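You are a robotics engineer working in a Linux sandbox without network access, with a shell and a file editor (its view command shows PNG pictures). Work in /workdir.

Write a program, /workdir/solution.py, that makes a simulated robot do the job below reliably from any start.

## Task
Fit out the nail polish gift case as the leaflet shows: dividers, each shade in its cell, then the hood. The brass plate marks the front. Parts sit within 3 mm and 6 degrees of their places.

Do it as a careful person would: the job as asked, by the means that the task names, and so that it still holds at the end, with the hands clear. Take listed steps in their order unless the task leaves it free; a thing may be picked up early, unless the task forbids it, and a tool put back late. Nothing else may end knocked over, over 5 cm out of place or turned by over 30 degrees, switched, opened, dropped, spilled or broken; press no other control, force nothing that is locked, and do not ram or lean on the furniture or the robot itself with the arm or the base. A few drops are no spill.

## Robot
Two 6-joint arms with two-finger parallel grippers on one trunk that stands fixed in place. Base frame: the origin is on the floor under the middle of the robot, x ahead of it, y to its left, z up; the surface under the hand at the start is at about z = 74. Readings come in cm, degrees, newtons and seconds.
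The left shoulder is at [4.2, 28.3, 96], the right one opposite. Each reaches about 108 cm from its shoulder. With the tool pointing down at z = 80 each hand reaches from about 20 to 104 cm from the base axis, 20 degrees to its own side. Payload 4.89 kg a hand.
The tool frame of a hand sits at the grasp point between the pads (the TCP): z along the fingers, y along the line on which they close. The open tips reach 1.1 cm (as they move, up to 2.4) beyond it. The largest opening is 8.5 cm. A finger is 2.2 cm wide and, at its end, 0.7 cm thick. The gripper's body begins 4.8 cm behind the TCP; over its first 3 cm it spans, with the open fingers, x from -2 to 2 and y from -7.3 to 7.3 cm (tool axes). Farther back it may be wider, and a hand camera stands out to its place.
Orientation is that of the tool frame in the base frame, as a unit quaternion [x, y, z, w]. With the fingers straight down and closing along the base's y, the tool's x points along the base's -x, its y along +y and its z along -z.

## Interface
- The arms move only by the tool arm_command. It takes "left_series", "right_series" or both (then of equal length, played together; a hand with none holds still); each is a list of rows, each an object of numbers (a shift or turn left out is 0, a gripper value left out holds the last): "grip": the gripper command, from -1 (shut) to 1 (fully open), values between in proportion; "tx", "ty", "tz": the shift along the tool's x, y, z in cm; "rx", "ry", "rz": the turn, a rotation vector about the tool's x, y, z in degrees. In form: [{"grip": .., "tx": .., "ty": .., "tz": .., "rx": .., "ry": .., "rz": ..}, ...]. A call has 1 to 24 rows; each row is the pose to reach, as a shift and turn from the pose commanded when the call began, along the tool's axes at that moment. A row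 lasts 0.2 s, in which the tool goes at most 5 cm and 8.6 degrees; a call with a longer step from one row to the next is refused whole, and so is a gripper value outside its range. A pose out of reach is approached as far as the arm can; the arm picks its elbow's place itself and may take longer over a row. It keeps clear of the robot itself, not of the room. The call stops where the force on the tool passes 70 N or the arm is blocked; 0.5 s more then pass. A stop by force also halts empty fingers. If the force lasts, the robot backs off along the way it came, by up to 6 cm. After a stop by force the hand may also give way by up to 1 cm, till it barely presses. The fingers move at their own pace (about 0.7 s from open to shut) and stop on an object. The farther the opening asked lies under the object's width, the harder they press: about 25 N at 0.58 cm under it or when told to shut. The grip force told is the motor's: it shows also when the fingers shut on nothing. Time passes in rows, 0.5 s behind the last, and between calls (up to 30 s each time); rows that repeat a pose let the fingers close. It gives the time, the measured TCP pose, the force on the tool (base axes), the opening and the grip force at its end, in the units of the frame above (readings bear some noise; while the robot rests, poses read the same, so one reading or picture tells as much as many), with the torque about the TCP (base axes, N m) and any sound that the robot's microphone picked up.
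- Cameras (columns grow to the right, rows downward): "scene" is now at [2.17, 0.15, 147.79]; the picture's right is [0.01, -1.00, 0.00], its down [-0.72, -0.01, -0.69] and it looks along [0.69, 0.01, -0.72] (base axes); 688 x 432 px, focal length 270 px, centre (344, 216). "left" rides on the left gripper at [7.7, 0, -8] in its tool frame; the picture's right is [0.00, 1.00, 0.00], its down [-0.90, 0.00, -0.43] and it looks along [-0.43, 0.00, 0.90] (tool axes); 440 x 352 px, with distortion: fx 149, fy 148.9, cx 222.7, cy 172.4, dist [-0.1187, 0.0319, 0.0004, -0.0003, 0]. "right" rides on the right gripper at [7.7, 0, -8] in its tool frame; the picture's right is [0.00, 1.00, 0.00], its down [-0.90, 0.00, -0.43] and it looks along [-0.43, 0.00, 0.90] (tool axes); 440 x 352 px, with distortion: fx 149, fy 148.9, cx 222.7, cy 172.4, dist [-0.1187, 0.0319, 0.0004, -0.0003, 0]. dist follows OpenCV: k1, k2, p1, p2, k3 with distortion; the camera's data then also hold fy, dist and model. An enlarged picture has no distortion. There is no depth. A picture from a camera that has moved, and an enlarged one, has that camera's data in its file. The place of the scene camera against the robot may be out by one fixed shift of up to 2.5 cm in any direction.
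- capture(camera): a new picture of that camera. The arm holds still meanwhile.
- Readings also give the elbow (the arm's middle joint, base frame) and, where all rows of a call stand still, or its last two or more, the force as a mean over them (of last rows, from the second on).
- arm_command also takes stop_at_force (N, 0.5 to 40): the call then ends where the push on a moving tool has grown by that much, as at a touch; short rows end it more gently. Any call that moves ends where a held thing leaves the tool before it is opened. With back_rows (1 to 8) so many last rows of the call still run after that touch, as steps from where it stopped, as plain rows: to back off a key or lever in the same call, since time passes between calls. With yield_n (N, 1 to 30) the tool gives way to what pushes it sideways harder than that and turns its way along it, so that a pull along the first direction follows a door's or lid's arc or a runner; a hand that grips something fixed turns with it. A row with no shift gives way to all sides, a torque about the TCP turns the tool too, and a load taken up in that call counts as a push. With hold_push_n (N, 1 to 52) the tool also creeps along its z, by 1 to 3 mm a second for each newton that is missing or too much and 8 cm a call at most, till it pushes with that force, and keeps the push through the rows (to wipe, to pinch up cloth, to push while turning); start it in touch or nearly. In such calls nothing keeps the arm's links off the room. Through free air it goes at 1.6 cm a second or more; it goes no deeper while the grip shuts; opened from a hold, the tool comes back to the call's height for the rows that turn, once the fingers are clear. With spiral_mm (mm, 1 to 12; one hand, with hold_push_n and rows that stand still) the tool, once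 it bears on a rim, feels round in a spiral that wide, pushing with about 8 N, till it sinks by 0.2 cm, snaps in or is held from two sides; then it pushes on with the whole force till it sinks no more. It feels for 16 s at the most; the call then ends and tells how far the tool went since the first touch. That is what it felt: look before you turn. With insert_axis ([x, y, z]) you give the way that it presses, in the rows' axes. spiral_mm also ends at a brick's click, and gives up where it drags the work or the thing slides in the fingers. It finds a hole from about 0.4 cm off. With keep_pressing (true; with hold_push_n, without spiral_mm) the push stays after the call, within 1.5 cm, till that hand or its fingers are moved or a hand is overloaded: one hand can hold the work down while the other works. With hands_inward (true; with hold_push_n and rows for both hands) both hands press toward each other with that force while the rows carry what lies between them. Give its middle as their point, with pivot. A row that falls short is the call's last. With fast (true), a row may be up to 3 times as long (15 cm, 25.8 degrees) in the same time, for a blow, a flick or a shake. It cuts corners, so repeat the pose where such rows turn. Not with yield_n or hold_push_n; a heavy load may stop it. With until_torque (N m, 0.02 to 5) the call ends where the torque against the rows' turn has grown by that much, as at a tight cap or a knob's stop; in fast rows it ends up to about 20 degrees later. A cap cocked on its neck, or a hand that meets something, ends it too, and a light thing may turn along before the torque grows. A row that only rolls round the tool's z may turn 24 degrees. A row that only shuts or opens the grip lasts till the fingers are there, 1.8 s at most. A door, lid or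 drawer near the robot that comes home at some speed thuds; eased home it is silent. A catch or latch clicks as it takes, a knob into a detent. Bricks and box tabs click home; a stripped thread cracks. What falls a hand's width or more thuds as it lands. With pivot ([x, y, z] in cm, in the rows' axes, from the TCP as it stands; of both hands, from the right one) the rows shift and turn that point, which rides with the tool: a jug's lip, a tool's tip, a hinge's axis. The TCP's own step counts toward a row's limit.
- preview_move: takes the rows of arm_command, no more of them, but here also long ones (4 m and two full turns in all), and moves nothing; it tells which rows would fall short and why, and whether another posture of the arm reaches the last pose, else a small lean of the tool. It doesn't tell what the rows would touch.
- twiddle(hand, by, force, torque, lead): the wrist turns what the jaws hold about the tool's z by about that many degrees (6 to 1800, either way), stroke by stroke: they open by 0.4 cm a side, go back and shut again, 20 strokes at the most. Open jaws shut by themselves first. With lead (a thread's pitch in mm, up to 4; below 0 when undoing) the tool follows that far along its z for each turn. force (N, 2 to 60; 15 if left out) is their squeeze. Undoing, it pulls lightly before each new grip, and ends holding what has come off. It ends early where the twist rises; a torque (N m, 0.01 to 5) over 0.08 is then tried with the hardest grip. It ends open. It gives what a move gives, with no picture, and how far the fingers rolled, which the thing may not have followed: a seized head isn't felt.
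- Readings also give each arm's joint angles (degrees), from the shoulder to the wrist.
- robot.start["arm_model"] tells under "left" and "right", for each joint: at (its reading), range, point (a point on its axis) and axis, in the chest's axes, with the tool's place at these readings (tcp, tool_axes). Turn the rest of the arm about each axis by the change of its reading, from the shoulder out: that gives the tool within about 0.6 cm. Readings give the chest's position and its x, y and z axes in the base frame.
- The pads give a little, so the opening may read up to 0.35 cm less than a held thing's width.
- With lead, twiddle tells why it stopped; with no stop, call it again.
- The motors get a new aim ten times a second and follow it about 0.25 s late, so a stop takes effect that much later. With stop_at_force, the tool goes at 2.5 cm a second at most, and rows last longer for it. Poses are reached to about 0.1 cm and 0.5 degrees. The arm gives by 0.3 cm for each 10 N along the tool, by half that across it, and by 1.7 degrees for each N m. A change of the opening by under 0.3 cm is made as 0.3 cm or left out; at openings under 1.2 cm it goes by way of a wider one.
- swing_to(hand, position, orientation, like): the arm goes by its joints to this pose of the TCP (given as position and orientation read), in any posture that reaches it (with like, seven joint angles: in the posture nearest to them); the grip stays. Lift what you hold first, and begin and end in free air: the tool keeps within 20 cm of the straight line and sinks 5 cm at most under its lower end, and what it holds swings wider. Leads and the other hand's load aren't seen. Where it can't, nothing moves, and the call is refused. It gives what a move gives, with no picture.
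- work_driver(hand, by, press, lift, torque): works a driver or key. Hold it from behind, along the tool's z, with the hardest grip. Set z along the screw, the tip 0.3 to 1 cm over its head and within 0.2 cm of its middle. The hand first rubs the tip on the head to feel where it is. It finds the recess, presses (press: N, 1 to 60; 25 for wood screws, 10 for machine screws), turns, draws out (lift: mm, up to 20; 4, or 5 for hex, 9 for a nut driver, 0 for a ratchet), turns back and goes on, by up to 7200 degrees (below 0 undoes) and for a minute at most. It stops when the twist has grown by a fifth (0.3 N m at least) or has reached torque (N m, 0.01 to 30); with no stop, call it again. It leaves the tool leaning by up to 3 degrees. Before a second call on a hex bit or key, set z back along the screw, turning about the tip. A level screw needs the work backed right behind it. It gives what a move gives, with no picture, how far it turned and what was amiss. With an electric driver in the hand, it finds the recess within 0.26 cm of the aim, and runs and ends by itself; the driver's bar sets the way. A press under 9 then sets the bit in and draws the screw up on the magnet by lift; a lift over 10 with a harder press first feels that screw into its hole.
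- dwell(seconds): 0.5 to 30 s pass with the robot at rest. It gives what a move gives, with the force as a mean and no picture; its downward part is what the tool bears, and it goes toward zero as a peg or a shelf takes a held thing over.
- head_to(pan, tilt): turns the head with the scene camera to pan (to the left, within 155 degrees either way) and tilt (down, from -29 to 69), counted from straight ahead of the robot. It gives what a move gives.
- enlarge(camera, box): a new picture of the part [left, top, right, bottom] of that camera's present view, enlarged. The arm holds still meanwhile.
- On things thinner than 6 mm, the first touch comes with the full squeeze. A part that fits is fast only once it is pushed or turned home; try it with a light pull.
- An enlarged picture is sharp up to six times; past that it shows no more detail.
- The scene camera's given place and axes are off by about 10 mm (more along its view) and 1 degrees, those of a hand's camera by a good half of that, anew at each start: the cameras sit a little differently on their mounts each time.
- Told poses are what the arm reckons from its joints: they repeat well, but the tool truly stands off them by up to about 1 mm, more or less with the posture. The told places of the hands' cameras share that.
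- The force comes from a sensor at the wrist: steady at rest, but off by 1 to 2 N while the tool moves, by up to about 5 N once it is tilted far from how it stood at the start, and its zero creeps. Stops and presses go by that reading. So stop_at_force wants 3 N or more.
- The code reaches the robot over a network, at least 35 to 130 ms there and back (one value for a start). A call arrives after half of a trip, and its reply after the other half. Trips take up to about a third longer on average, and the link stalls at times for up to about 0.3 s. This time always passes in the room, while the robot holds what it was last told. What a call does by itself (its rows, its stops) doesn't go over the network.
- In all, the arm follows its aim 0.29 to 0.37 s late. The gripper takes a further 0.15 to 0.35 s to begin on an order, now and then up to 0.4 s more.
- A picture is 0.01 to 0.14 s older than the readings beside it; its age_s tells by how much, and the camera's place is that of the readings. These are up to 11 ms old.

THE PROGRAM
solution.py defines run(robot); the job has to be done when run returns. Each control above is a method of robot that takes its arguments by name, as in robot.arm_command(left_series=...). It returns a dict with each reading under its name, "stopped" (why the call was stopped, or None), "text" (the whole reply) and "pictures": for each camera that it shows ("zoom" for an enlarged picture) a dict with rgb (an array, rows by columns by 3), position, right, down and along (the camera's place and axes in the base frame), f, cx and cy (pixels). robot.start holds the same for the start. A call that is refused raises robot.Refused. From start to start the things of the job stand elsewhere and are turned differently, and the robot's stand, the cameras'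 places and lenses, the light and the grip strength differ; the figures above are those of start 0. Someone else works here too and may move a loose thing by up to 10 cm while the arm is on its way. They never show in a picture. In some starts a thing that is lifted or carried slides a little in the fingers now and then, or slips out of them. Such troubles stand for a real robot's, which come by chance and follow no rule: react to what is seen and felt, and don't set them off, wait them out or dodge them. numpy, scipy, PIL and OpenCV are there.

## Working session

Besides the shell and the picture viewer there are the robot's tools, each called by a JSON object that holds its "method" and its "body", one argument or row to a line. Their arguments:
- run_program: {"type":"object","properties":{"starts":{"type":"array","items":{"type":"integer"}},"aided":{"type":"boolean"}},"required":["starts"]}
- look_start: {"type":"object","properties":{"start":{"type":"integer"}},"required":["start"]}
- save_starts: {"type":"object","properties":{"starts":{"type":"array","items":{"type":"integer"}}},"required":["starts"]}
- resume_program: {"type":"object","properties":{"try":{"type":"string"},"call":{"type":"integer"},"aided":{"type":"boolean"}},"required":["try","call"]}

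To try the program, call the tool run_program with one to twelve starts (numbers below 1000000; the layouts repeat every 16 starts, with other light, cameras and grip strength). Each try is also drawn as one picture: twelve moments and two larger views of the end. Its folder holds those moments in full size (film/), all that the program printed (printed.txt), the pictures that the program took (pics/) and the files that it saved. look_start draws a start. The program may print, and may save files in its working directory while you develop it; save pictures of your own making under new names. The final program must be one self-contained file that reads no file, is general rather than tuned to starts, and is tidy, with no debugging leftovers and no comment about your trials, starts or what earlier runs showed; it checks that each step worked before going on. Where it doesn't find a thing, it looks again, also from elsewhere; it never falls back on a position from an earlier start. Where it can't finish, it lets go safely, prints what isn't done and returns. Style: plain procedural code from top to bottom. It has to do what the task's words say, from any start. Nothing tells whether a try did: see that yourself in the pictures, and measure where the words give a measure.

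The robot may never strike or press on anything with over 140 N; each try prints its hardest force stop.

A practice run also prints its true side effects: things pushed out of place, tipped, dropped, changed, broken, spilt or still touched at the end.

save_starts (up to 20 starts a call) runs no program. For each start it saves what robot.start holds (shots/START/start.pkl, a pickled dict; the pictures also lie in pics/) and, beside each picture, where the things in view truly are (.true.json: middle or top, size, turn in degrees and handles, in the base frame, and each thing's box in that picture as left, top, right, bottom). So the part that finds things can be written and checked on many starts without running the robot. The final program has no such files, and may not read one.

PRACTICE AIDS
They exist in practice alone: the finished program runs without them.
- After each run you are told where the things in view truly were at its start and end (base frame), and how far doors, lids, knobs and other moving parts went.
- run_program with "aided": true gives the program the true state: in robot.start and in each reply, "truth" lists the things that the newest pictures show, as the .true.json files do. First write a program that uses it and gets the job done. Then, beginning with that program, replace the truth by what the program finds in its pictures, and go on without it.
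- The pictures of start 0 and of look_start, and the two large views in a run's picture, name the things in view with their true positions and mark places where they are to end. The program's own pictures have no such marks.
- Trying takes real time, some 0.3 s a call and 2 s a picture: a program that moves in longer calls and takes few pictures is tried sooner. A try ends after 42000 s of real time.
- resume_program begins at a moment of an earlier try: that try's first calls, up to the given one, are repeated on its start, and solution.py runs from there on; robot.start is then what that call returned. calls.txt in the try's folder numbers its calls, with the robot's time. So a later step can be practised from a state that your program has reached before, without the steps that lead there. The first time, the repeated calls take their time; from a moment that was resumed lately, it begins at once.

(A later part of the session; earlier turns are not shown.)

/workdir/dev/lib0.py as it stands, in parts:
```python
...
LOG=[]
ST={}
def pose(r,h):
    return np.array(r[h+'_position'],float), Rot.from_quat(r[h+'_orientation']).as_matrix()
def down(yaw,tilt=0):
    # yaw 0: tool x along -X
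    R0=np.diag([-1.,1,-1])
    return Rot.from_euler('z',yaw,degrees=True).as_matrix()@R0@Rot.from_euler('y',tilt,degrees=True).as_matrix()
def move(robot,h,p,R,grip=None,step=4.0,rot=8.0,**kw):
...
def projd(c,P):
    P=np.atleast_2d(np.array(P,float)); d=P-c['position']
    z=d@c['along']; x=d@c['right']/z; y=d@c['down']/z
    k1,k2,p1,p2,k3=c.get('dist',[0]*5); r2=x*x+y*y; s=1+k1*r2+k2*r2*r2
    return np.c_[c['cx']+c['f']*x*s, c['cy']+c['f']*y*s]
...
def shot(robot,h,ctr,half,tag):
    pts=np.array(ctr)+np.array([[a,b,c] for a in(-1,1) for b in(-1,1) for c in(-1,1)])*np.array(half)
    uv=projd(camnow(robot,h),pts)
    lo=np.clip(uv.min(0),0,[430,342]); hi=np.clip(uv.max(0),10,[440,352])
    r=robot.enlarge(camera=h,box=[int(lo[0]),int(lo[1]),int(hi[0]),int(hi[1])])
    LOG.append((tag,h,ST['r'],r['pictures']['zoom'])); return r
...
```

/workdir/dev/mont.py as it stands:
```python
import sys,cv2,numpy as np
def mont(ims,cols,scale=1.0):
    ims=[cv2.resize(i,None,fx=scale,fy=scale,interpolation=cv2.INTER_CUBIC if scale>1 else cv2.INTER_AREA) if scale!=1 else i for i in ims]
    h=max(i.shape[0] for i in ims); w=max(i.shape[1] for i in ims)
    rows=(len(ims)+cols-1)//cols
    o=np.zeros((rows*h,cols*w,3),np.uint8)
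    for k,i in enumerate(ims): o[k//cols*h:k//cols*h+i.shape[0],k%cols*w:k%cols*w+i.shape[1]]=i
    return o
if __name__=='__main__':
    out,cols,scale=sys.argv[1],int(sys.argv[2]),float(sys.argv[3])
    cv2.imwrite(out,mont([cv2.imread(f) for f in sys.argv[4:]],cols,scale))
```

View /workdir/dev/a.png

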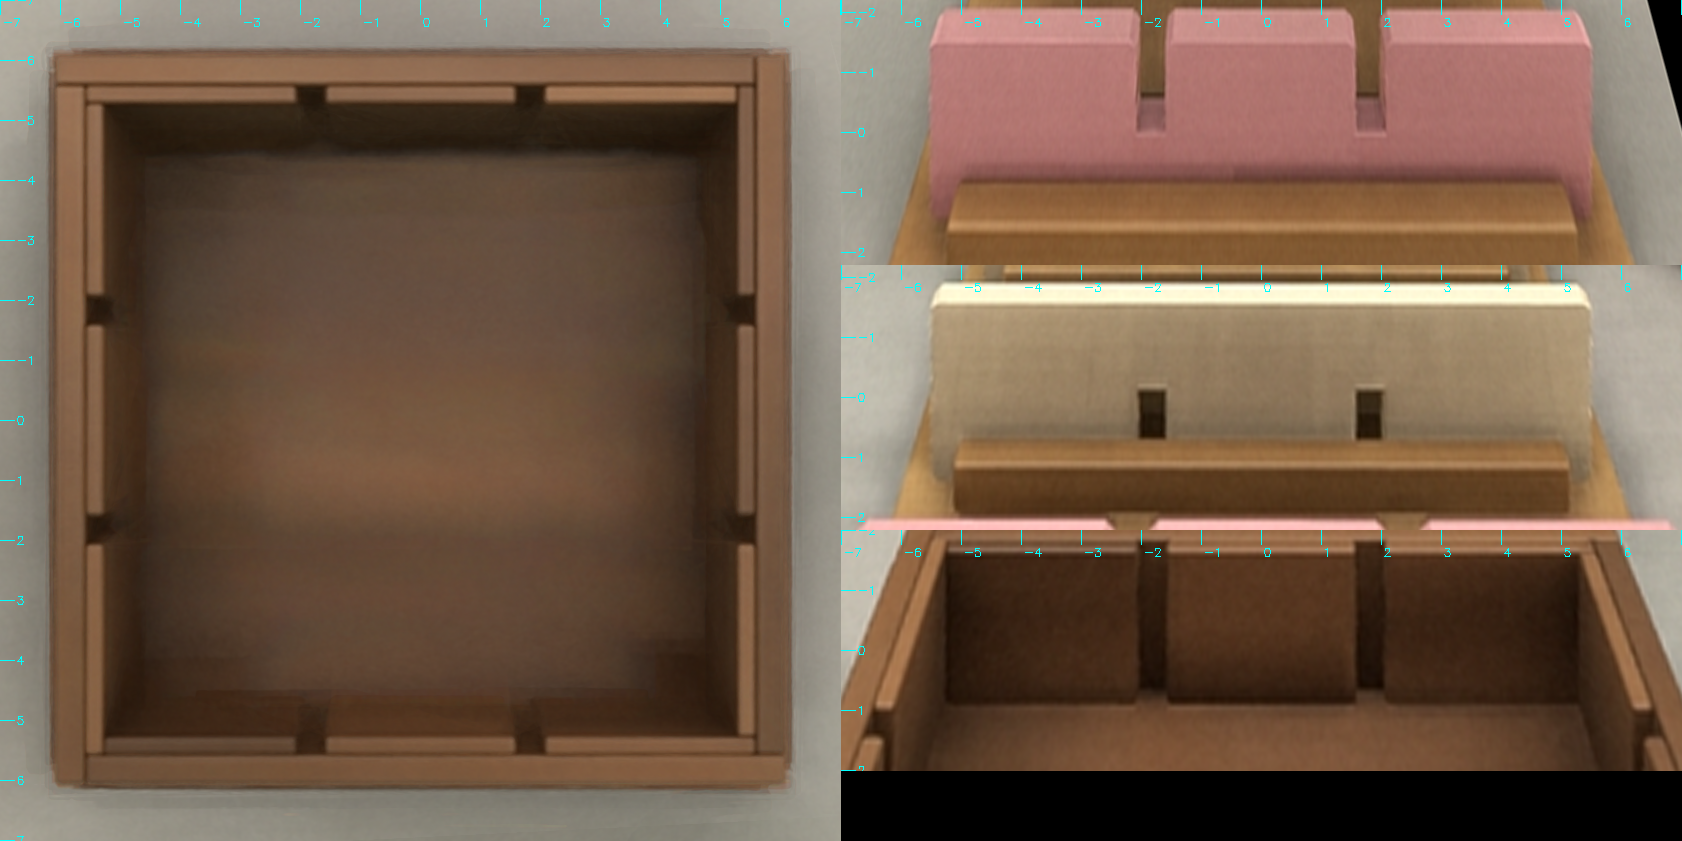

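View /workdir/dev/b.png

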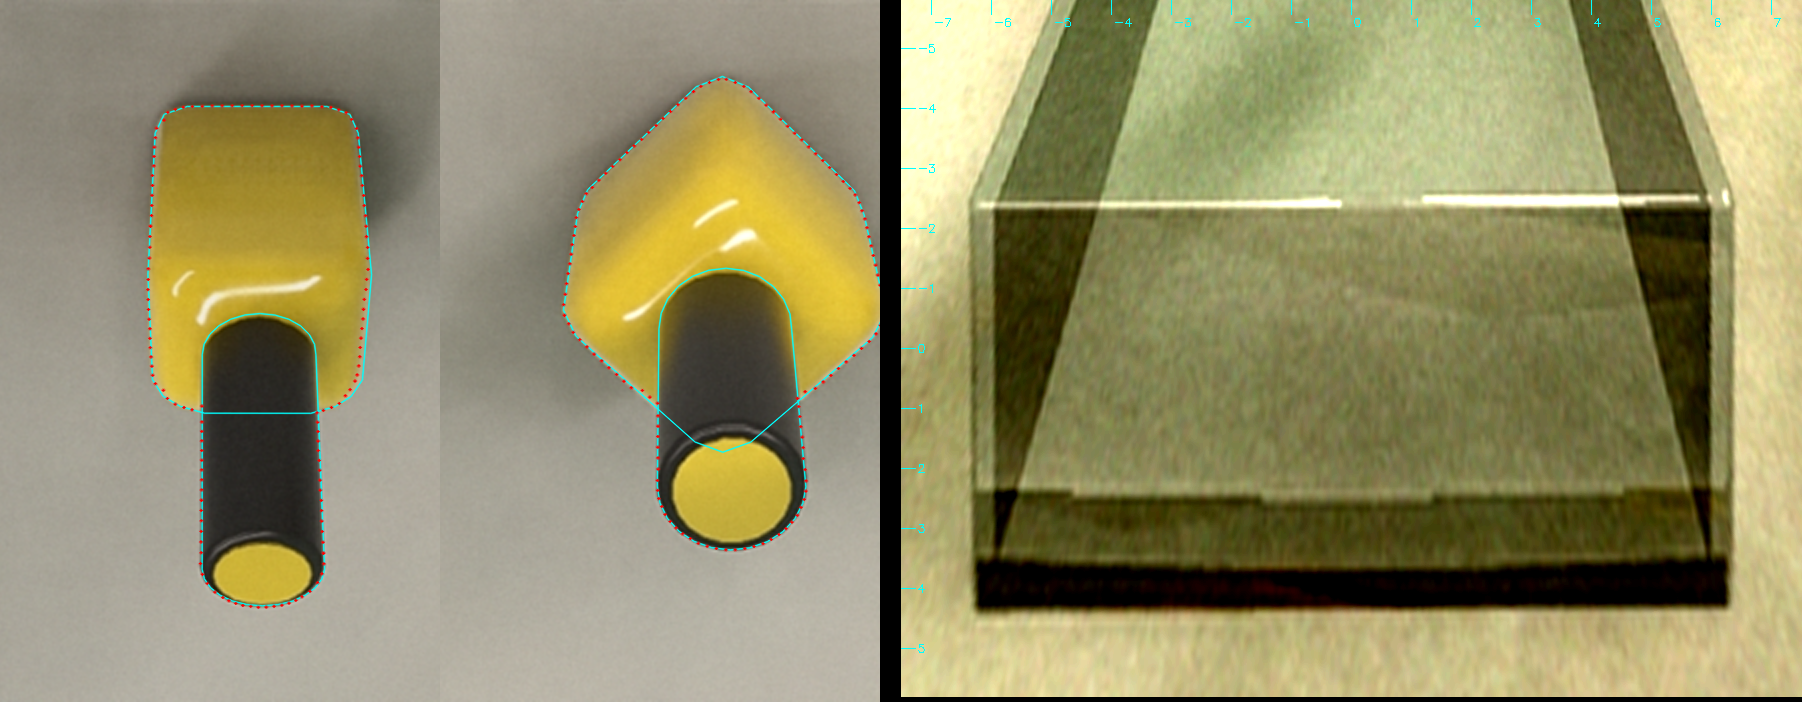

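```bash
cd /workdir; cat dev/lib0.py > solution.py; cat >> solution.py <<'EOF'
def show(tag,r,h='right'):
    print(tag,r['time_s'],r[h+'_position'],r[h+'_orientation'],r[h+'_wrist_force'],r[h+'_wrist_torque'],r[h+'_width'],r[h+'_gripper_force'],r['stopped'])
def cmd(robot,tag,rows,**kw):
    r=robot.arm_command(right_series=rows,**kw); ST['r']=r; show(tag,r); return r
def fine(robot,p,R,n=3):
    for i in range(n):
        r=move(robot,'right',p,R); p0,R0=pose(r,'right')
        print('  err',np.round(p0-p,2),np.round(Rot.from_matrix(R.T@R0).as_rotvec(degrees=True),2))
def run(robot):
    ST['r']=robot.start
    move(robot,'left',[45,50,105],down(0))
    r=move(robot,'right',[70.5,-17,88],down(90),grip=-0.55); show('a',r)
    for i in range(3): cmd(robot,'zero',[{'tx':0}])
    for i in range(2): show('dwell',robot.dwell(seconds=1))
    for i in range(5): cmd(robot,'x.02',[{'tx':0.02}])
    for i in range(4): cmd(robot,'rz.1',[{'rz':0.1}])
    for i in range(4): cmd(robot,'z.5',[{'tz':0.5}])
    fine(robot,np.array([70.5,-17,82]),down(90),4)
    shot(robot,'right',[70.5,-17,76],[2,6,2],'pre')
    fine(robot,np.array([70.5,-17,78.6]),down(90),1)
    shot(robot,'right',[70.5,-17,76],[2,6,2],'pre')
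    r=cmd(robot,'grip',[{'grip':-1}]); print(r['text'])
    fine(robot,np.array([70.5,-17,86]),down(90),1); show('up',ST['r'])
    r=robot.capture(camera='right'); LOG.append(('held','right',ST['r'],r['pictures']['right']))
    a=np.radians(87.4); ey=np.array([-np.sin(a),np.cos(a),0])
    p=np.array([63.45,1.87,86])+1.82*ey
    fine(robot,p,down(87.4),1)
    p[2]=82.0; fine(robot,p,down(87.4),3)
    r=robot.capture(camera='right'); LOG.append(('held','right',ST['r'],r['pictures']['right']))
    shot(robot,'right',[63.45,1.87,77],[7,7,3],'held')
    r=cmd(robot,'in',[{'tz':0.2*i} for i in range(1,21)],stop_at_force=6); print(r['text'])
    shot(robot,'right',[63.45,1.87,77],[7,7,3],'held')
    cmd(robot,'zero',[{'tx':0}])
    cmd(robot,'open',[{'grip':-0.6}])
    cmd(robot,'up',[{'tz':-3},{'tz':-6}])
    shot(robot,'right',[63.45,1.87,77],[7,7,3],'held')
    pickle.dump(LOG,open('log.pkl','wb'))
EOF
```

```text
(no output)
```

{"method": "run_program", "body": {
  "starts": [0]
}}

```text
start 0: the program ran to its end; ended at 42 s after 42 calls; force stops 0; side effects: none; picture: runs/004_start0/film.png
truly, at the start (base frame, cm): gift case middle [63.4, 1.9, 75.6], turned 87.0 degrees; pink divider middle [70.5, -17.0, 76.1], turned -90.0 degrees; pink divider middle [74.5, -17.0, 76.1], turned -90.0 degrees; cream divider middle [78.5, -17.0, 76.1], turned -90.0 degrees; cream divider middle [82.5, -17.0, 76.1], turned -90.0 degrees; red polish bottle middle [84.6, 29.0, 77.7], turned 91.0 degrees; orange polish bottle middle [84.8, -6.5, 77.7], turned 173.0 degrees; yellow polish bottle middle [55.5, -15.3, 77.7], turned -153.0 degrees; pink polish bottle middle [60.2, 28.7, 77.7], turned -23.0 degrees; white polish bottle middle [72.6,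 38.8, 77.7], turned -17.0 degrees; green polish bottle middle [76.0, 7.2, 77.7], turned 124.0 degrees; purple polish bottle middle [92.2, 11.1, 77.7], turned -153.0 degrees; blue polish bottle middle [82.5, 21.2, 77.7], turned 107.0 degrees; teal polish bottle middle [63.7, 16.8, 77.7], turned 32.0 degrees; clear hood middle [81.4, -37.3, 78.4], turned -133.0 degrees
truly, at the end (base frame, cm): gift case middle [63.4, 1.9, 75.6], turned 87.0 degrees; pink divider middle [61.6, 2.0, 76.1], turned -93.0 degrees; pink divider middle [74.5, -17.0, 76.1], turned -90.0 degrees; cream divider middle [78.5, -17.0, 76.1], turned -90.0 degrees; cream divider middle [82.5, -17.0, 76.1], turned -90.0 degrees; red polish bottle middle [84.6, 29.0, 77.7], turned 91.0 degrees; orange polish bottle middle [84.8, -6.5, 77.7], turned 173.0 degrees; yellow polish bottle middle [55.5, -15.3, 77.7], turned -153.0 degrees; pink polish bottle middle [60.2, 28.7, 77.7], turned -23.0 degrees; white polish bottle middle [72.6, 38.8, 77.7], turned -17.0 degrees; green polish bottle middle [76.0, 7.2, 77.7], turned 124.0 degrees; purple polish bottle middle [92.2, 11.1, 77.7], turned -153.0 degrees; blue polish bottle middle [82.5, 21.2, 77.7], turned 107.0 degrees; teal polish bottle middle [63.7, 16.8, 77.7], turned 32.0 degrees; clear hood middle [81.4, -37.3, 78.4], turned -133.0 degrees
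90.0, -31.2]
left_elbow: [-3.0, 35.7, 137.11]
right_position: [70.49, -17.01, 78.59]
right_orientation: [0.708, -0.707, 0.003, 0.001]
right_wrist_force: [-0.1, -0.6, 0.3]
right_mean force: [-0.11, -0.6, 0.17]
right_wrist_torque: [0.06, -0.01, 0.0]
right_width: 0.41
right_gripper_force: 21.1
right_joint angles: [10.1, 41.0, 0.0, 89.2, 130.3, 90.3, -79.9]
right_elbow: [33.3, -36.41, 128.11]
right joints allow a turn about the tool's z of: [250.0, -90.0]
chest position: [-0.01, -0.01, 95.98]
chest axes: [[1.0, 0.0, 0.0], [0.0, 1.0, 0.0], [0.0, 0.0, 1.0]]
head pan, tilt: [0.8, 46.5]
  err [0.02 0.01 0.  ] [ 0.16 -0.16 -0.08]
up 29.8 [70.52, -16.99, 86.0] [0.708, -0.707, 0.0, -0.002] [0.1, -0.8, -0.9] [0.11, 0.02, -0.01] 0.41 21.5 None
  err [ 0.07  0.09 -0.01] [-0.08 -0.08  0.15]
  err [-0.05 -0.04  0.07] [-0.09 -0.24  0.15]
  err [ 0.06 -0.07  0.01] [-0.07  0.41 -0.33]
  err [-0.03  0.03 -0.03] [-0.09 -0.24  0.24]
in 39.1 [61.65, 1.99, 78.58] [-0.69, 0.724, -0.001, -0.001] [0.1, -0.4, 0.4] [0.08, 0.01, 0.01] 0.41 21.2 stopped in row 20 (right hand): the force on the tool changed by as much as was asked; the commanded pose now lies on the row's line, as far along as the tool got
time_s: 39.1
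left_position: [44.95, 49.99, 105.04]
left_orientation: [-0.001, 1.0, 0.0, 0.0]
left_wrist_force: [-0.3, 0.4, -0.1]
left_wrist_torque: [-0.06, -0.05, -0.02]
left_width: 8.53
left_gripper_force: 0.1
left_joint angles: [-31.3, -15.0, 0.0, 116.5, 101.5, 90.0, -31.2]
left_elbow: [-3.0, 35.7, 137.11]
right_position: [61.65, 1.99, 78.58]
right_orientation: [-0.69, 0.724, -0.001, -0.001]
right_wrist_force: [0.1, -0.4, 0.4]
right_wrist_torque: [0.08, 0.01, 0.01]
right_width: 0.41
right_gripper_force: 21.2
right_joint angles: [27.5, 43.0, 0.0, 85.3, 128.2, 90.1, -59.7]
right_elbow: [31.41, -28.0, 127.1]
right joints allow a turn about the tool's z of: [230.0, -110.0]
chest position: [-0.01, -0.01, 95.98]
chest axes: [[1.0, 0.0, 0.0], [0.0, 1.0, 0.0], [0.0, 0.0, 1.0]]
head pan, tilt: [0.8, 46.5]
stopped in row 20 (right hand): the force on the tool changed by as much as was asked; the commanded pose now lies on the row's line, as far along as the tool got
zero 40.0 [61.65, 2.0, 78.59] [-0.69, 0.724, -0.001, -0.001] [0.4, -0.6, 0.2] [0.08, 0.05, 0.0] 0.41 21.4 None
open 41.1 [61.65, 1.99, 78.59] [-0.69, 0.724, 0.002, 0.001] [0.3, -0.5, 0.2] [0.06, 0.05, 0.01] 1.67 0.0 None
up 42.2 [61.66, 2.01, 84.59] [-0.69, 0.724, 0.002, 0.002] [-0.2, -0.4, -0.4] [0.05, -0.03, -0.02] 1.67 0.0 None
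```

```bash
cd /workdir; head -32 runs/004_start0/printed.txt; python3 -c "
import pickle,cv2,sys
sys.path.insert(0,'dev')
from mont import mont
L=pickle.load(open('runs/004_start0/log.pkl','rb'))
cv2.imwrite('dev/a.png',mont([l[3]['rgb'][:,:,::-1] for l in L],4,1))
import numpy as np
from scipy.spatial.transform import Rotation as Rot
L=pickle.load(open('runs/003_start0/log.pkl','rb'))
for l in L[:8]:
    r=l[2];c=l[3];R=Rot.from_quat(r['right_orientation']).as_matrix()
    print(np.round(R.T@(c['position']-r['right_position']),3),np.round(R.T@c['along'],4),np.round(R.T@c['right'],4))
"; cat runs/004_start0/pics/000_right.json; ls runs/004_start0/film
```

```text
a 5.4 [70.52, -16.98, 87.95] [0.707, -0.707, -0.002, 0.002] [0.0, 0.0, 0.3] [-0.01, -0.01, 0.0] 1.9 0.1 None
zero 6.3 [70.51, -16.98, 87.97] [-0.706, 0.708, 0.002, -0.001] [-0.1, -0.3, 0.3] [0.03, -0.02, 0.0] 1.9 0.0 None
zero 7.2 [70.51, -16.98, 87.97] [-0.706, 0.708, 0.002, -0.001] [0.0, 0.0, 0.4] [-0.02, 0.0, 0.0] 1.9 0.1 None
zero 8.1 [70.51, -16.98, 87.97] [-0.706, 0.708, 0.002, -0.001] [-0.1, -0.2, 0.3] [0.01, -0.02, 0.0] 1.9 0.0 None
dwell 9.6 [70.51, -16.98, 87.97] [-0.706, 0.708, 0.002, -0.001] [-0.1, -0.2, 0.3] [0.02, -0.02, -0.01] 1.9 0.0 None
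dwell 11.1 [70.51, -16.98, 87.97] [-0.706, 0.708, 0.002, -0.001] [-0.2, -0.1, 0.5] [0.0, -0.03, 0.0] 1.9 0.0 None
x.02 12.0 [70.51, -16.98, 87.97] [-0.706, 0.708, 0.002, -0.001] [-0.4, -0.1, 0.3] [0.0, -0.06, 0.0] 1.9 0.0 None
x.02 12.9 [70.51, -16.98, 87.97] [-0.706, 0.708, 0.002, -0.001] [-0.1, -0.1, 0.5] [0.0, -0.02, 0.0] 1.9 0.1 None
x.02 13.8 [70.51, -16.98, 87.97] [-0.706, 0.708, 0.002, -0.001] [-0.1, -0.3, 0.5] [0.03, -0.02, 0.0] 1.9 0.1 None
x.02 14.7 [70.52, -17.1, 87.94] [-0.706, 0.708, 0.002, -0.001] [-0.4, -0.6, 0.2] [0.08, -0.05, 0.0] 1.9 0.0 None
x.02 15.6 [70.52, -17.1, 87.95] [-0.706, 0.708, 0.002, -0.001] [-0.5, -0.1, 0.1] [0.0, -0.08, 0.0] 1.9 0.1 None
rz.1 16.5 [70.52, -17.1, 87.95] [-0.706, 0.708, 0.002, -0.001] [-0.3, -0.6, 0.2] [0.06, -0.04, 0.0] 1.9 0.0 None
rz.1 17.4 [70.52, -17.1, 87.95] [-0.706, 0.708, 0.002, -0.001] [-0.3, -0.3, 0.3] [0.03, -0.04, 0.0] 1.9 0.1 None
rz.1 18.2 [70.52, -17.1, 87.95] [-0.706, 0.708, 0.002, -0.001] [-0.4, -0.5, 0.0] [0.06, -0.05, 0.0] 1.9 0.1 None
rz.1 19.1 [70.52, -17.1, 87.95] [-0.703, 0.711, 0.002, -0.001] [0.2, -0.1, 0.2] [0.0, 0.02, 0.01] 1.9 0.1 None
z.5 20.0 [70.52, -17.08, 87.47] [-0.703, 0.711, 0.002, -0.001] [0.3, -0.4, 0.4] [0.05, 0.04, 0.01] 1.9 0.1 None
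z.5 20.9 [70.51, -17.1, 87.0] [-0.703, 0.711, 0.002, -0.001] [0.1, -0.6, 0.5] [0.07, 0.0, 0.01] 1.9 0.0 None
z.5 21.8 [70.52, -17.11, 86.5] [-0.703, 0.711, 0.002, -0.001] [0.6, -0.5, -0.1] [0.06, 0.08, 0.0] 1.9 0.1 None
z.5 22.7 [70.51, -17.1, 86.0] [-0.703, 0.711, 0.002, -0.001] [-0.1, -0.7, 0.7] [0.09, -0.04, 0.01] 1.9 0.1 None
  err [ 0.01 -0.01  0.04] [ 0.24 -0.08  0.16]
  err [-0.01  0.    0.02] [ 0.24 -0.08 -0.32]
  err [-0.02 -0.01 -0.13] [-0.24  0.41 -0.  ]
  err [0.05 0.01 0.08] [-0.24 -0.24 -0.16]
  err [ 0.   -0.01  0.  ] [ 0.24 -0.24 -0.08]
grip 28.7 [70.49, -17.01, 78.59] [0.708, -0.707, 0.003, 0.001] [-0.1, -0.6, 0.3] [0.06, -0.01, 0.0] 0.41 21.1 None
time_s: 28.7
left_position: [44.95, 49.99, 105.04]
left_orientation: [-0.001, 1.0, 0.0, 0.0]
left_wrist_force: [0.0, -0.3, 0.5]
left_mean force: [-0.34, -0.27, 0.52]
left_wrist_torque: [0.03, -0.02, -0.02]
left_width: 8.53
[ 7.592  0.084 -7.968] [-0.4317 -0.0024  0.902 ] [-0.001   1.      0.0022]
[ 7.567  0.071 -7.999] [-0.4312 -0.0015  0.9022] [0.     1.     0.0016]
[ 7.567  0.071 -7.999] [-0.4312 -0.0015  0.9022] [0.     1.     0.0016]
[ 7.567  0.071 -7.999] [-0.4312 -0.0015  0.9022] [0.     1.     0.0016]
[ 7.567  0.071 -7.999] [-0.4312 -0.0015  0.9022] [0.     1.     0.0016]
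[ 7.567  0.071 -7.999] [-0.4312 -0.0015  0.9022] [0.     1.     0.0016]
[ 7.574  0.027 -7.964] [-4.330e-01  2.000e-04  9.014e-01] [-4.e-04  1.e+00 -6.e-04]
[ 7.58   0.042 -7.985] [-0.4299 -0.0018  0.9029] [0.0016 1.0001 0.0027]
{"position": [53.86, -17.77, 111.3], "right": [0.0005, 1.0, -0.0007], "down": [0.9019, -0.0002, 0.432], "along": [0.432, -0.0009, -0.9019], "f": 149.0, "cx": 222.7, "cy": 172.4, "fy": 148.9, "dist": [-0.1187, 0.0319, 0.0004, -0.0003, 0], "model": "radial", "age_s": 0.048}00_0s.png
01_5s.png
02_5s.png
03_11s.png
04_16s.png
05_22s.png
06_22s.png
07_27s.png
08_33s.png
09_39s.png
10_39s.png
11_42s.png
```

View /workdir/dev/a.png

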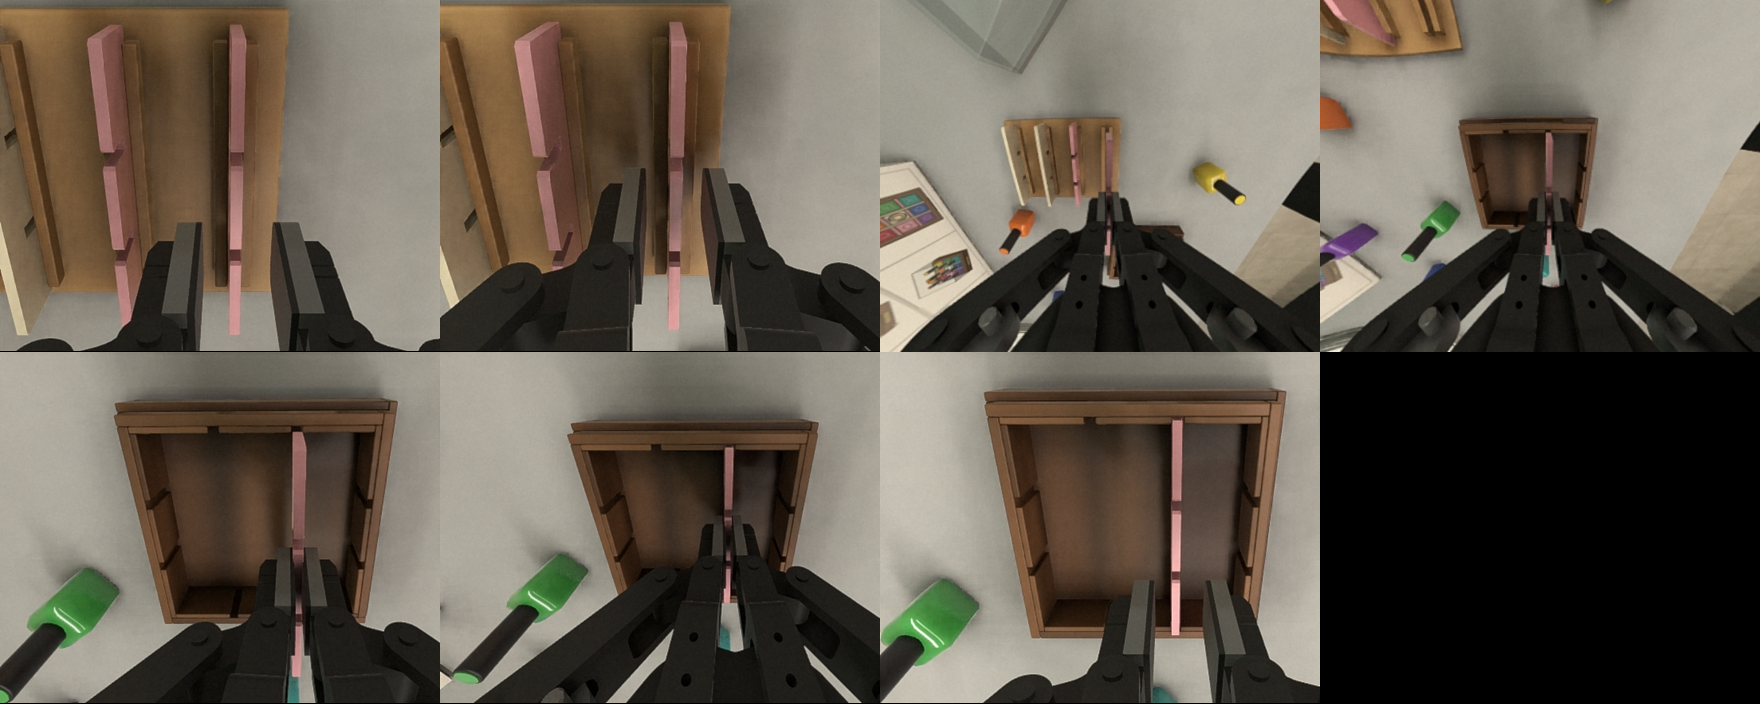

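```bash
cd /workdir
mkdir -p dev/src; cat > dev/src/a_base.py <<'EOF'
import numpy as np
import cv2
from scipy.spatial.transform import Rotation

HANDS = ("right", "left")
UP = np.array([0.0, 0.0, 1.0])
S = {}

def unit(v):
    return v / np.linalg.norm(v, axis=-1, keepdims=True)

def turn(rotvec):
    return Rotation.from_rotvec(rotvec, degrees=True).as_matrix()

def turn_between(a, b):
    return Rotation.from_matrix(b @ a.T).as_rotvec(degrees=True)

def pose(p=(0, 0, 0), R=None):
    T = np.eye(4)
    T[:3, 3] = p
    if R is not None:
        T[:3, :3] = R
    return T

def upright(x, y, z, yaw=0.0):
    return pose((x, y, z), turn(yaw * UP))

def pointing_down(yaw, tilt=0.0):
    return turn(yaw * UP) @ np.diag([-1.0, 1.0, -1.0]) @ turn([0, tilt, 0])

def wrap(angle, period=360.0):
    return (angle + period / 2) % period - period / 2

def arm_shape(hand, T):
    side = 1 if hand == "right" else -1
    x, z = T[:3, 0], T[:3, 2]
    wrist = T[:3, 3] - 24.2 * z - S["shoulder"][hand]
    swing = np.arctan2(wrist[1], wrist[0]) - side * np.arcsin(min(1.0, 13.4 / np.hypot(*wrist[:2])))
    across = np.array([-np.sin(swing), np.cos(swing), 0.0])
    out = unit(np.cross(z, across))
    span = np.linalg.norm(wrist - 10.0 * out - side * 13.4 * across)
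    roll = np.degrees(np.arctan2(np.cross(out, x) @ z, -out @ x))
    return span, roll
EOF
cat dev/lib0.py > solution.py; cat >> solution.py <<'EOF'
def run(robot):
    ST['r']=robot.start
    T={t['name']:t for t in robot.start['truth']}
    LOG.append(('truth',robot.start['truth']))
    move(robot,'left',[40,55,104],down(40))
    move(robot,'right',[40,-55,104],down(-40))
    ST['r']=r=robot.head_to(pan=-4,tilt=44); print(r['pictures'].keys())
    r=robot.capture(camera='scene'); c=r['pictures']['scene']; LOG.append(('scene',c,r['truth']))
    for tag,ys,xs,zs in (('all',(-62,48),(45,112),(74,82)),('L',(-12,48),(45,112),(74,82)),('R',(-62,-2),(45,112),(74,82)),('leaf',(-32,28),(98,120),(74,102))):
        uv=projd(c,[[x,y,z] for x in xs for y in ys for z in zs]); lo=np.clip(uv.min(0),0,1000); hi=np.minimum(uv.max(0),[688,432])
        r=robot.enlarge(camera='scene',box=[int(lo[0]),int(lo[1]),int(hi[0]),int(hi[1])]); LOG.append((tag,r['pictures']['zoom'],r['truth']))
    pickle.dump(LOG,open('log.pkl','wb'))
EOF
```

```text
(no output)
```

{"method": "run_program", "body": {
  "starts": [2,5,8,9,10,13],
  "aided": true
}}

```text
start 2: the program ran to its end; ended at 7 s after 8 calls; force stops 0; side effects: none; picture: runs/005_start2/film.png
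truly, at the start (base frame, cm): gift case middle [75.7, -0.2, 75.6], turned 98.0 degrees; pink divider middle [75.5, -17.0, 76.1], turned -90.0 degrees; pink divider middle [79.5, -17.0, 76.1], turned -90.0 degrees; cream divider middle [83.5, -17.0, 76.1], turned -90.0 degrees; cream divider middle [87.5, -17.0, 76.1], turned -90.0 degrees; red polish bottle middle [74.8, 14.2, 77.7], turned 18.0 degrees; orange polish bottle middle [85.9, 19.1, 77.7], turned -4.0 degrees; yellow polish bottle middle [68.5, -21.3, 77.7], turned -100.0 degrees; pink polish bottle middle [90.3, -1.5, 77.7], turned 100.0 degrees; white polish bottle middle [89.9, 9.3, 77.7], turned -70.0 degrees; green polish bottle middle [61.9, 16.1, 77.7], turned -7.0 degrees; purple polish bottle middle [67.5, 32.3, 77.7], turned 11.0 degrees; blue polish bottle middle [76.7, 32.0, 77.7], turned -177.0 degrees; teal polish bottle middle [94.5, 25.2, 77.7], turned 84.0 degrees; clear hood middle [79.4, -33.7, 78.4], turned 156.0 degrees
truly, at the end (base frame, cm): gift case middle [75.7, -0.2, 75.6], turned 98.0 degrees; pink divider middle [75.5, -17.0, 76.1], turned -90.0 degrees; pink divider middle [79.5, -17.0, 76.1], turned -90.0 degrees; cream divider middle [83.5, -17.0, 76.1], turned -90.0 degrees; cream divider middle [87.5, -17.0, 76.1], turned -90.0 degrees; red polish bottle middle [74.8, 14.2, 77.7], turned 18.0 degrees; orange polish bottle middle [85.9, 19.1, 77.7], turned -4.0 degrees; yellow polish bottle middle [68.5, -21.3, 77.7], turned -100.0 degrees; pink polish bottle middle [90.3, -1.5, 77.7], turned 100.0 degrees; white polish bottle middle [89.9, 9.3, 77.7], turned -70.0 degrees; green polish bottle middle [61.9, 16.1, 77.7], turned -7.0 degrees; purple polish bottle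 middle [67.5, 32.3, 77.7], turned 11.0 degrees; blue polish bottle middle [76.7, 32.0, 77.7], turned -177.0 degrees; teal polish bottle middle [94.5, 25.2, 77.7], turned 84.0 degrees; clear hood middle [79.4, -33.7, 78.4], turned 156.0 degrees
dict_keys([])

start 5: the program ran to its end; ended at 7 s after 8 calls; force stops 0; side effects: none; picture: runs/005_start5/film.png
truly, at the start (base frame, cm): gift case middle [70.2, -13.5, 75.6], turned 168.0 degrees; pink divider middle [80.5, -32.0, 76.1], turned -90.0 degrees; pink divider middle [84.5, -32.0, 76.1], turned -90.0 degrees; cream divider middle [88.5, -32.0, 76.1], turned -90.0 degrees; cream divider middle [92.5, -32.0, 76.1], turned -90.0 degrees; red polish bottle middle [94.7, 8.5, 77.7], turned -3.0 degrees; orange polish bottle middle [77.9, 19.4, 77.7], turned -155.0 degrees; yellow polish bottle middle [98.1, 2.3, 77.7], turned -120.0 degrees; pink polish bottle middle [91.1, -7.7, 77.7], turned 71.0 degrees; white polish bottle middle [86.9, 2.0, 77.7], turned 4.0 degrees; green polish bottle middle [82.5, -9.2, 77.7], turned 178.0 degrees; purple polish bottle middle [92.9, -14.9, 77.7], turned 157.0 degrees; blue polish bottle middle [87.2, 16.3, 77.7], turned -119.0 degrees; teal polish bottle middle [93.1, 16.8, 77.7], turned 150.0 degrees; clear hood middle [66.6, -38.5, 78.4], turned -161.0 degrees
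truly, at the end (base frame, cm): gift case middle [70.2, -13.5, 75.6], turned 168.0 degrees; pink divider middle [80.5, -32.0, 76.1], turned -90.0 degrees; pink divider middle [84.5, -32.0, 76.1], turned -90.0 degrees; cream divider middle [88.5, -32.0, 76.1], turned -90.0 degrees; cream divider middle [92.5, -32.0, 76.1], turned -90.0 degrees; red polish bottle middle [94.7, 8.5, 77.7], turned -3.0 degrees; orange polish bottle middle [77.9, 19.4, 77.7], turned -155.0 degrees; yellow polish bottle middle [98.1, 2.3, 77.7], turned -120.0 degrees; pink polish bottle middle [91.1, -7.7, 77.7], turned 71.0 degrees; white polish bottle middle [86.9, 2.0, 77.7], turned 4.0 degrees; green polish bottle middle [82.5, -9.2, 77.7], turned 178.0 degrees; purple polish bottle middle [92.9, -14.9, 77.7], turned 157.0 degrees; blue polish bottle middle [87.2, 16.3, 77.7], turned -119.0 degrees; teal polish bottle middle [93.1, 16.8, 77.7], turned 150.0 degrees; clear hood middle [66.6, -38.5, 78.4], turned -161.0 degrees
dict_keys([])

start 8: the program ran to its end; ended at 6 s after 8 calls; force stops 0; side effects: none; picture: runs/005_start8/film.png
truly, at the start (base frame, cm): gift case middle [80.4, 0.6, 75.6], turned -90.0 degrees; pink divider middle [75.5, -17.0, 76.1], turned -90.0 degrees; pink divider middle [79.5, -17.0, 76.1], turned -90.0 degrees; cream divider middle [83.5, -17.0, 76.1], turned -90.0 degrees; cream divider middle [87.5, -17.0, 76.1], turned -90.0 degrees; red polish bottle middle [82.0, 18.8, 77.7], turned 120.0 degrees; orange polish bottle middle [78.4, 27.0, 77.7], turned -168.0 degrees; yellow polish bottle middle [97.6, 1.2, 77.7], turned 101.0 degrees; pink polish bottle middle [62.7, 4.1, 77.7], turned -32.0 degrees; white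 polish bottle middle [96.7, 16.7, 77.7], turned -154.0 degrees; green polish bottle middle [89.7, 18.1, 77.7], turned 146.0 degrees; purple polish bottle middle [91.4, 2.9, 77.7], turned 121.0 degrees; blue polish bottle middle [74.4, 19.2, 77.7], turned -70.0 degrees; teal polish bottle middle [68.7, -7.1, 77.7], turned -50.0 degrees; clear hood middle [94.9, -38.8, 78.4], turned 147.0 degrees
truly, at the end (base frame, cm): gift case middle [80.4, 0.6, 75.6], turned -90.0 degrees; pink divider middle [75.5, -17.0, 76.1], turned -90.0 degrees; pink divider middle [79.5, -17.0, 76.1], turned -90.0 degrees; cream divider middle [83.5, -17.0, 76.1], turned -90.0 degrees; cream divider middle [87.5, -17.0, 76.1], turned -90.0 degrees; red polish bottle middle [82.0, 18.8, 77.7], turned 120.0 degrees; orange polish bottle middle [78.4, 27.0, 77.7], turned -168.0 degrees; yellow polish bottle middle [97.6, 1.2, 77.7], turned 101.0 degrees; pink polish bottle middle [62.7, 4.1, 77.7], turned -32.0 degrees; white polish bottle middle [96.7, 16.7, 77.7], turned -154.0 degrees; green polish bottle middle [89.7, 18.1, 77.7], turned 146.0 degrees; purple polish bottle middle [91.4, 2.9, 77.7], turned 121.0 degrees; blue polish bottle middle [74.4, 19.2, 77.7], turned -70.0 degrees; teal polish bottle middle [68.7, -7.1, 77.7], turned -50.0 degrees; clear hood middle [94.9, -38.8, 78.4], turned 147.0 degrees
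dict_keys([])

start 9: the program ran to its end; ended at 8 s after 8 calls; force stops 0; side effects: none; picture: runs/005_start9/film.png
truly, at the start (base frame, cm): gift case middle [52.8, -28.2, 75.6], turned 100.0 degrees; pink divider middle [65.5, -32.0, 76.1], turned -90.0 degrees; pink divider middle [69.5, -32.0, 76.1], turned -90.0 degrees; cream divider middle [73.5, -32.0, 76.1], turned -90.0 degrees; cream divider middle [77.5, -32.0, 76.1], turned -90.0 degrees; red polish bottle middle [62.2, 9.8, 77.7], turned -103.0 degrees; orange polish bottle middle [75.1, 16.7, 77.7], turned -178.0 degrees; yellow polish bottle middle [68.1, 18.6, 77.7], turned 126.0 degrees; pink polish bottle middle [57.2, -8.0, 77.7], turned -20.0 degrees; white polish bottle middle [85.8, 1.9, 77.7], turned 75.0 degrees; green polish bottle middle [84.9, -30.2, 77.7], turned 37.0 degrees; purple polish bottle middle [71.5, -3.1, 77.7], turned 68.0 degrees; blue polish bottle middle [75.7, -11.5, 77.7], turned 43.0 degrees; teal polish bottle middle [64.3, -6.7, 77.7], turned -110.0 degrees; clear hood middle [78.2, -51.0, 78.4], turned -98.0 degrees
truly, at the end (base frame, cm): gift case middle [52.8, -28.2, 75.6], turned 100.0 degrees; pink divider middle [65.5, -32.0, 76.1], turned -90.0 degrees; pink divider middle [69.5, -32.0, 76.1], turned -90.0 degrees; cream divider middle [73.5, -32.0, 76.1], turned -90.0 degrees; cream divider middle [77.5, -32.0, 76.1], turned -90.0 degrees; red polish bottle middle [62.2, 9.8, 77.7], turned -103.0 degrees; orange polish bottle middle [75.1, 16.7, 77.7], turned -178.0 degrees; yellow polish bottle middle [68.1, 18.6, 77.7], turned 126.0 degrees; pink polish bottle middle [57.2, -8.0, 77.7], turned -20.0 degrees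; white polish bottle middle [85.8, 1.9, 77.7], turned 75.0 degrees; green polish bottle middle [84.9, -30.2, 77.7], turned 37.0 degrees; purple polish bottle middle [71.5, -3.1, 77.7], turned 68.0 degrees; blue polish bottle middle [75.7, -11.5, 77.7], turned 43.0 degrees; teal polish bottle middle [64.3, -6.7, 77.7], turned -110.0 degrees; clear hood middle [78.2, -51.0, 78.4], turned -98.0 degrees
dict_keys([])

start 10: the program ran to its end; ended at 7 s after 8 calls; force stops 0; side effects: none; picture: runs/005_start10/film.png
truly, at the start (base frame, cm): gift case middle [74.7, -5.7, 75.6], turned 84.0 degrees; pink divider middle [80.5, -22.0, 76.1], turned -90.0 degrees; pink divider middle [84.5, -22.0, 76.1], turned -90.0 degrees; cream divider middle [88.5, -22.0, 76.1], turned -90.0 degrees; cream divider middle [92.5, -22.0, 76.1], turned -90.0 degrees; red polish bottle middle [88.4, -4.2, 77.7], turned 24.0 degrees; orange polish bottle middle [80.0, 17.8, 77.7], turned -46.0 degrees; yellow polish bottle middle [88.4, 12.4, 77.7], turned -61.0 degrees; pink polish bottle middle [106.3, 14.6, 77.7], turned 46.0 degrees; white polish bottle middle [77.8, 8.7, 77.7], turned 120.0 degrees; green polish bottle middle [94.3, -9.7, 77.7], turned 62.0 degrees; purple polish bottle middle [70.2, 15.6, 77.7], turned -87.0 degrees; blue polish bottle middle [94.2, 6.5, 77.7], turned -28.0 degrees; teal polish bottle middle [62.7, 19.6, 77.7], turned 162.0 degrees; clear hood middle [83.2, -50.5, 78.4], turned 171.0 degrees
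truly, at the end (base frame, cm): gift case middle [74.7, -5.7, 75.6], turned 84.0 degrees; pink divider middle [80.5, -22.0, 76.1], turned -90.0 degrees; pink divider middle [84.5, -22.0, 76.1], turned -90.0 degrees; cream divider middle [88.5, -22.0, 76.1], turned -90.0 degrees; cream divider middle [92.5, -22.0, 76.1], turned -90.0 degrees; red polish bottle middle [88.4, -4.2, 77.7], turned 24.0 degrees; orange polish bottle middle [80.0, 17.8, 77.7], turned -46.0 degrees; yellow polish bottle middle [88.4, 12.4, 77.7], turned -61.0 degrees; pink polish bottle middle [106.3, 14.6, 77.7], turned 46.0 degrees; white polish bottle middle [77.8, 8.7, 77.7], turned 120.0 degrees; green polish bottle middle [94.3, -9.7, 77.7], turned 62.0 degrees; purple polish bottle middle [70.2, 15.6, 77.7], turned -87.0 degrees; blue polish bottle middle [94.2, 6.5, 77.7], turned -28.0 degrees; teal polish bottle middle [62.7, 19.6, 77.7], turned 162.0 degrees; clear hood middle [83.2, -50.5, 78.4], turned 171.0 degrees
dict_keys([])

start 13: the program ran to its end; ended at 7 s after 8 calls; force stops 0; side effects: none; picture: runs/005_start13/film.png
truly, at the start (base frame, cm): gift case middle [91.6, -10.1, 75.6], turned -12.0 degrees; pink divider middle [75.5, -27.0, 76.1], turned -90.0 degrees; pink divider middle [79.5, -27.0, 76.1], turned -90.0 degrees; cream divider middle [83.5, -27.0, 76.1], turned -90.0 degrees; cream divider middle [87.5, -27.0, 76.1], turned -90.0 degrees; red polish bottle middle [63.5, -11.6, 77.7], turned 28.0 degrees; orange polish bottle middle [86.2, 9.0, 77.7], turned 0.0 degrees; yellow polish bottle middle [91.6, 13.5, 77.7], turned -77.0 degrees; pink polish bottle middle [94.4, 3.3, 77.7], turned -169.0 degrees; white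 polish bottle middle [59.2, -0.8, 77.7], turned -32.0 degrees; green polish bottle middle [75.4, 10.7, 77.7], turned -24.0 degrees; purple polish bottle middle [77.9, -1.3, 77.7], turned -27.0 degrees; blue polish bottle middle [94.3, -21.7, 77.7], turned -97.0 degrees; teal polish bottle middle [73.9, -14.8, 77.7], turned 66.0 degrees; clear hood middle [68.3, -53.3, 78.4], turned 117.0 degrees
truly, at the end (base frame, cm): gift case middle [91.6, -10.1, 75.6], turned -12.0 degrees; pink divider middle [75.5, -27.0, 76.1], turned -90.0 degrees; pink divider middle [79.5, -27.0, 76.1], turned -90.0 degrees; cream divider middle [83.5, -27.0, 76.1], turned -90.0 degrees; cream divider middle [87.5, -27.0, 76.1], turned -90.0 degrees; red polish bottle middle [63.5, -11.6, 77.7], turned 28.0 degrees; orange polish bottle middle [86.2, 9.0, 77.7], turned 0.0 degrees; yellow polish bottle middle [91.6, 13.5, 77.7], turned -77.0 degrees; pink polish bottle middle [94.4, 3.3, 77.7], turned -169.0 degrees; white polish bottle middle [59.2, -0.8, 77.7], turned -32.0 degrees; green polish bottle middle [75.4, 10.7, 77.7], turned -24.0 degrees; purple polish bottle middle [77.9, -1.3, 77.7], turned -27.0 degrees; blue polish bottle middle [94.3, -21.7, 77.7], turned -97.0 degrees; teal polish bottle middle [73.9, -14.8, 77.7], turned 66.0 degrees; clear hood middle [68.3, -53.3, 78.4], turned 117.0 degrees
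dict_keys([])
```

```bash
cd /workdir; python3 -c "
import pickle,cv2,sys
sys.path.insert(0,'dev')
from mont import mont
ims=[]
for s,t in ((10,'scene'),(10,'all'),(5,'L'),(13,'R'),(8,'leaf'),(13,'leaf')):
    L=pickle.load(open(f'runs/005_start{s}/log.pkl','rb'))
    c=[l[1] for l in L if l[0]==t][0]; print(t,c['f']); ims.append(c['rgb'][:,:,::-1])
cv2.imwrite('dev/a.png',mont(ims,2,1))
"
```

```text
scene 340.3
all 482.8
L 769.9
R 810.5
leaf 1152.1
leaf 1155.3
```

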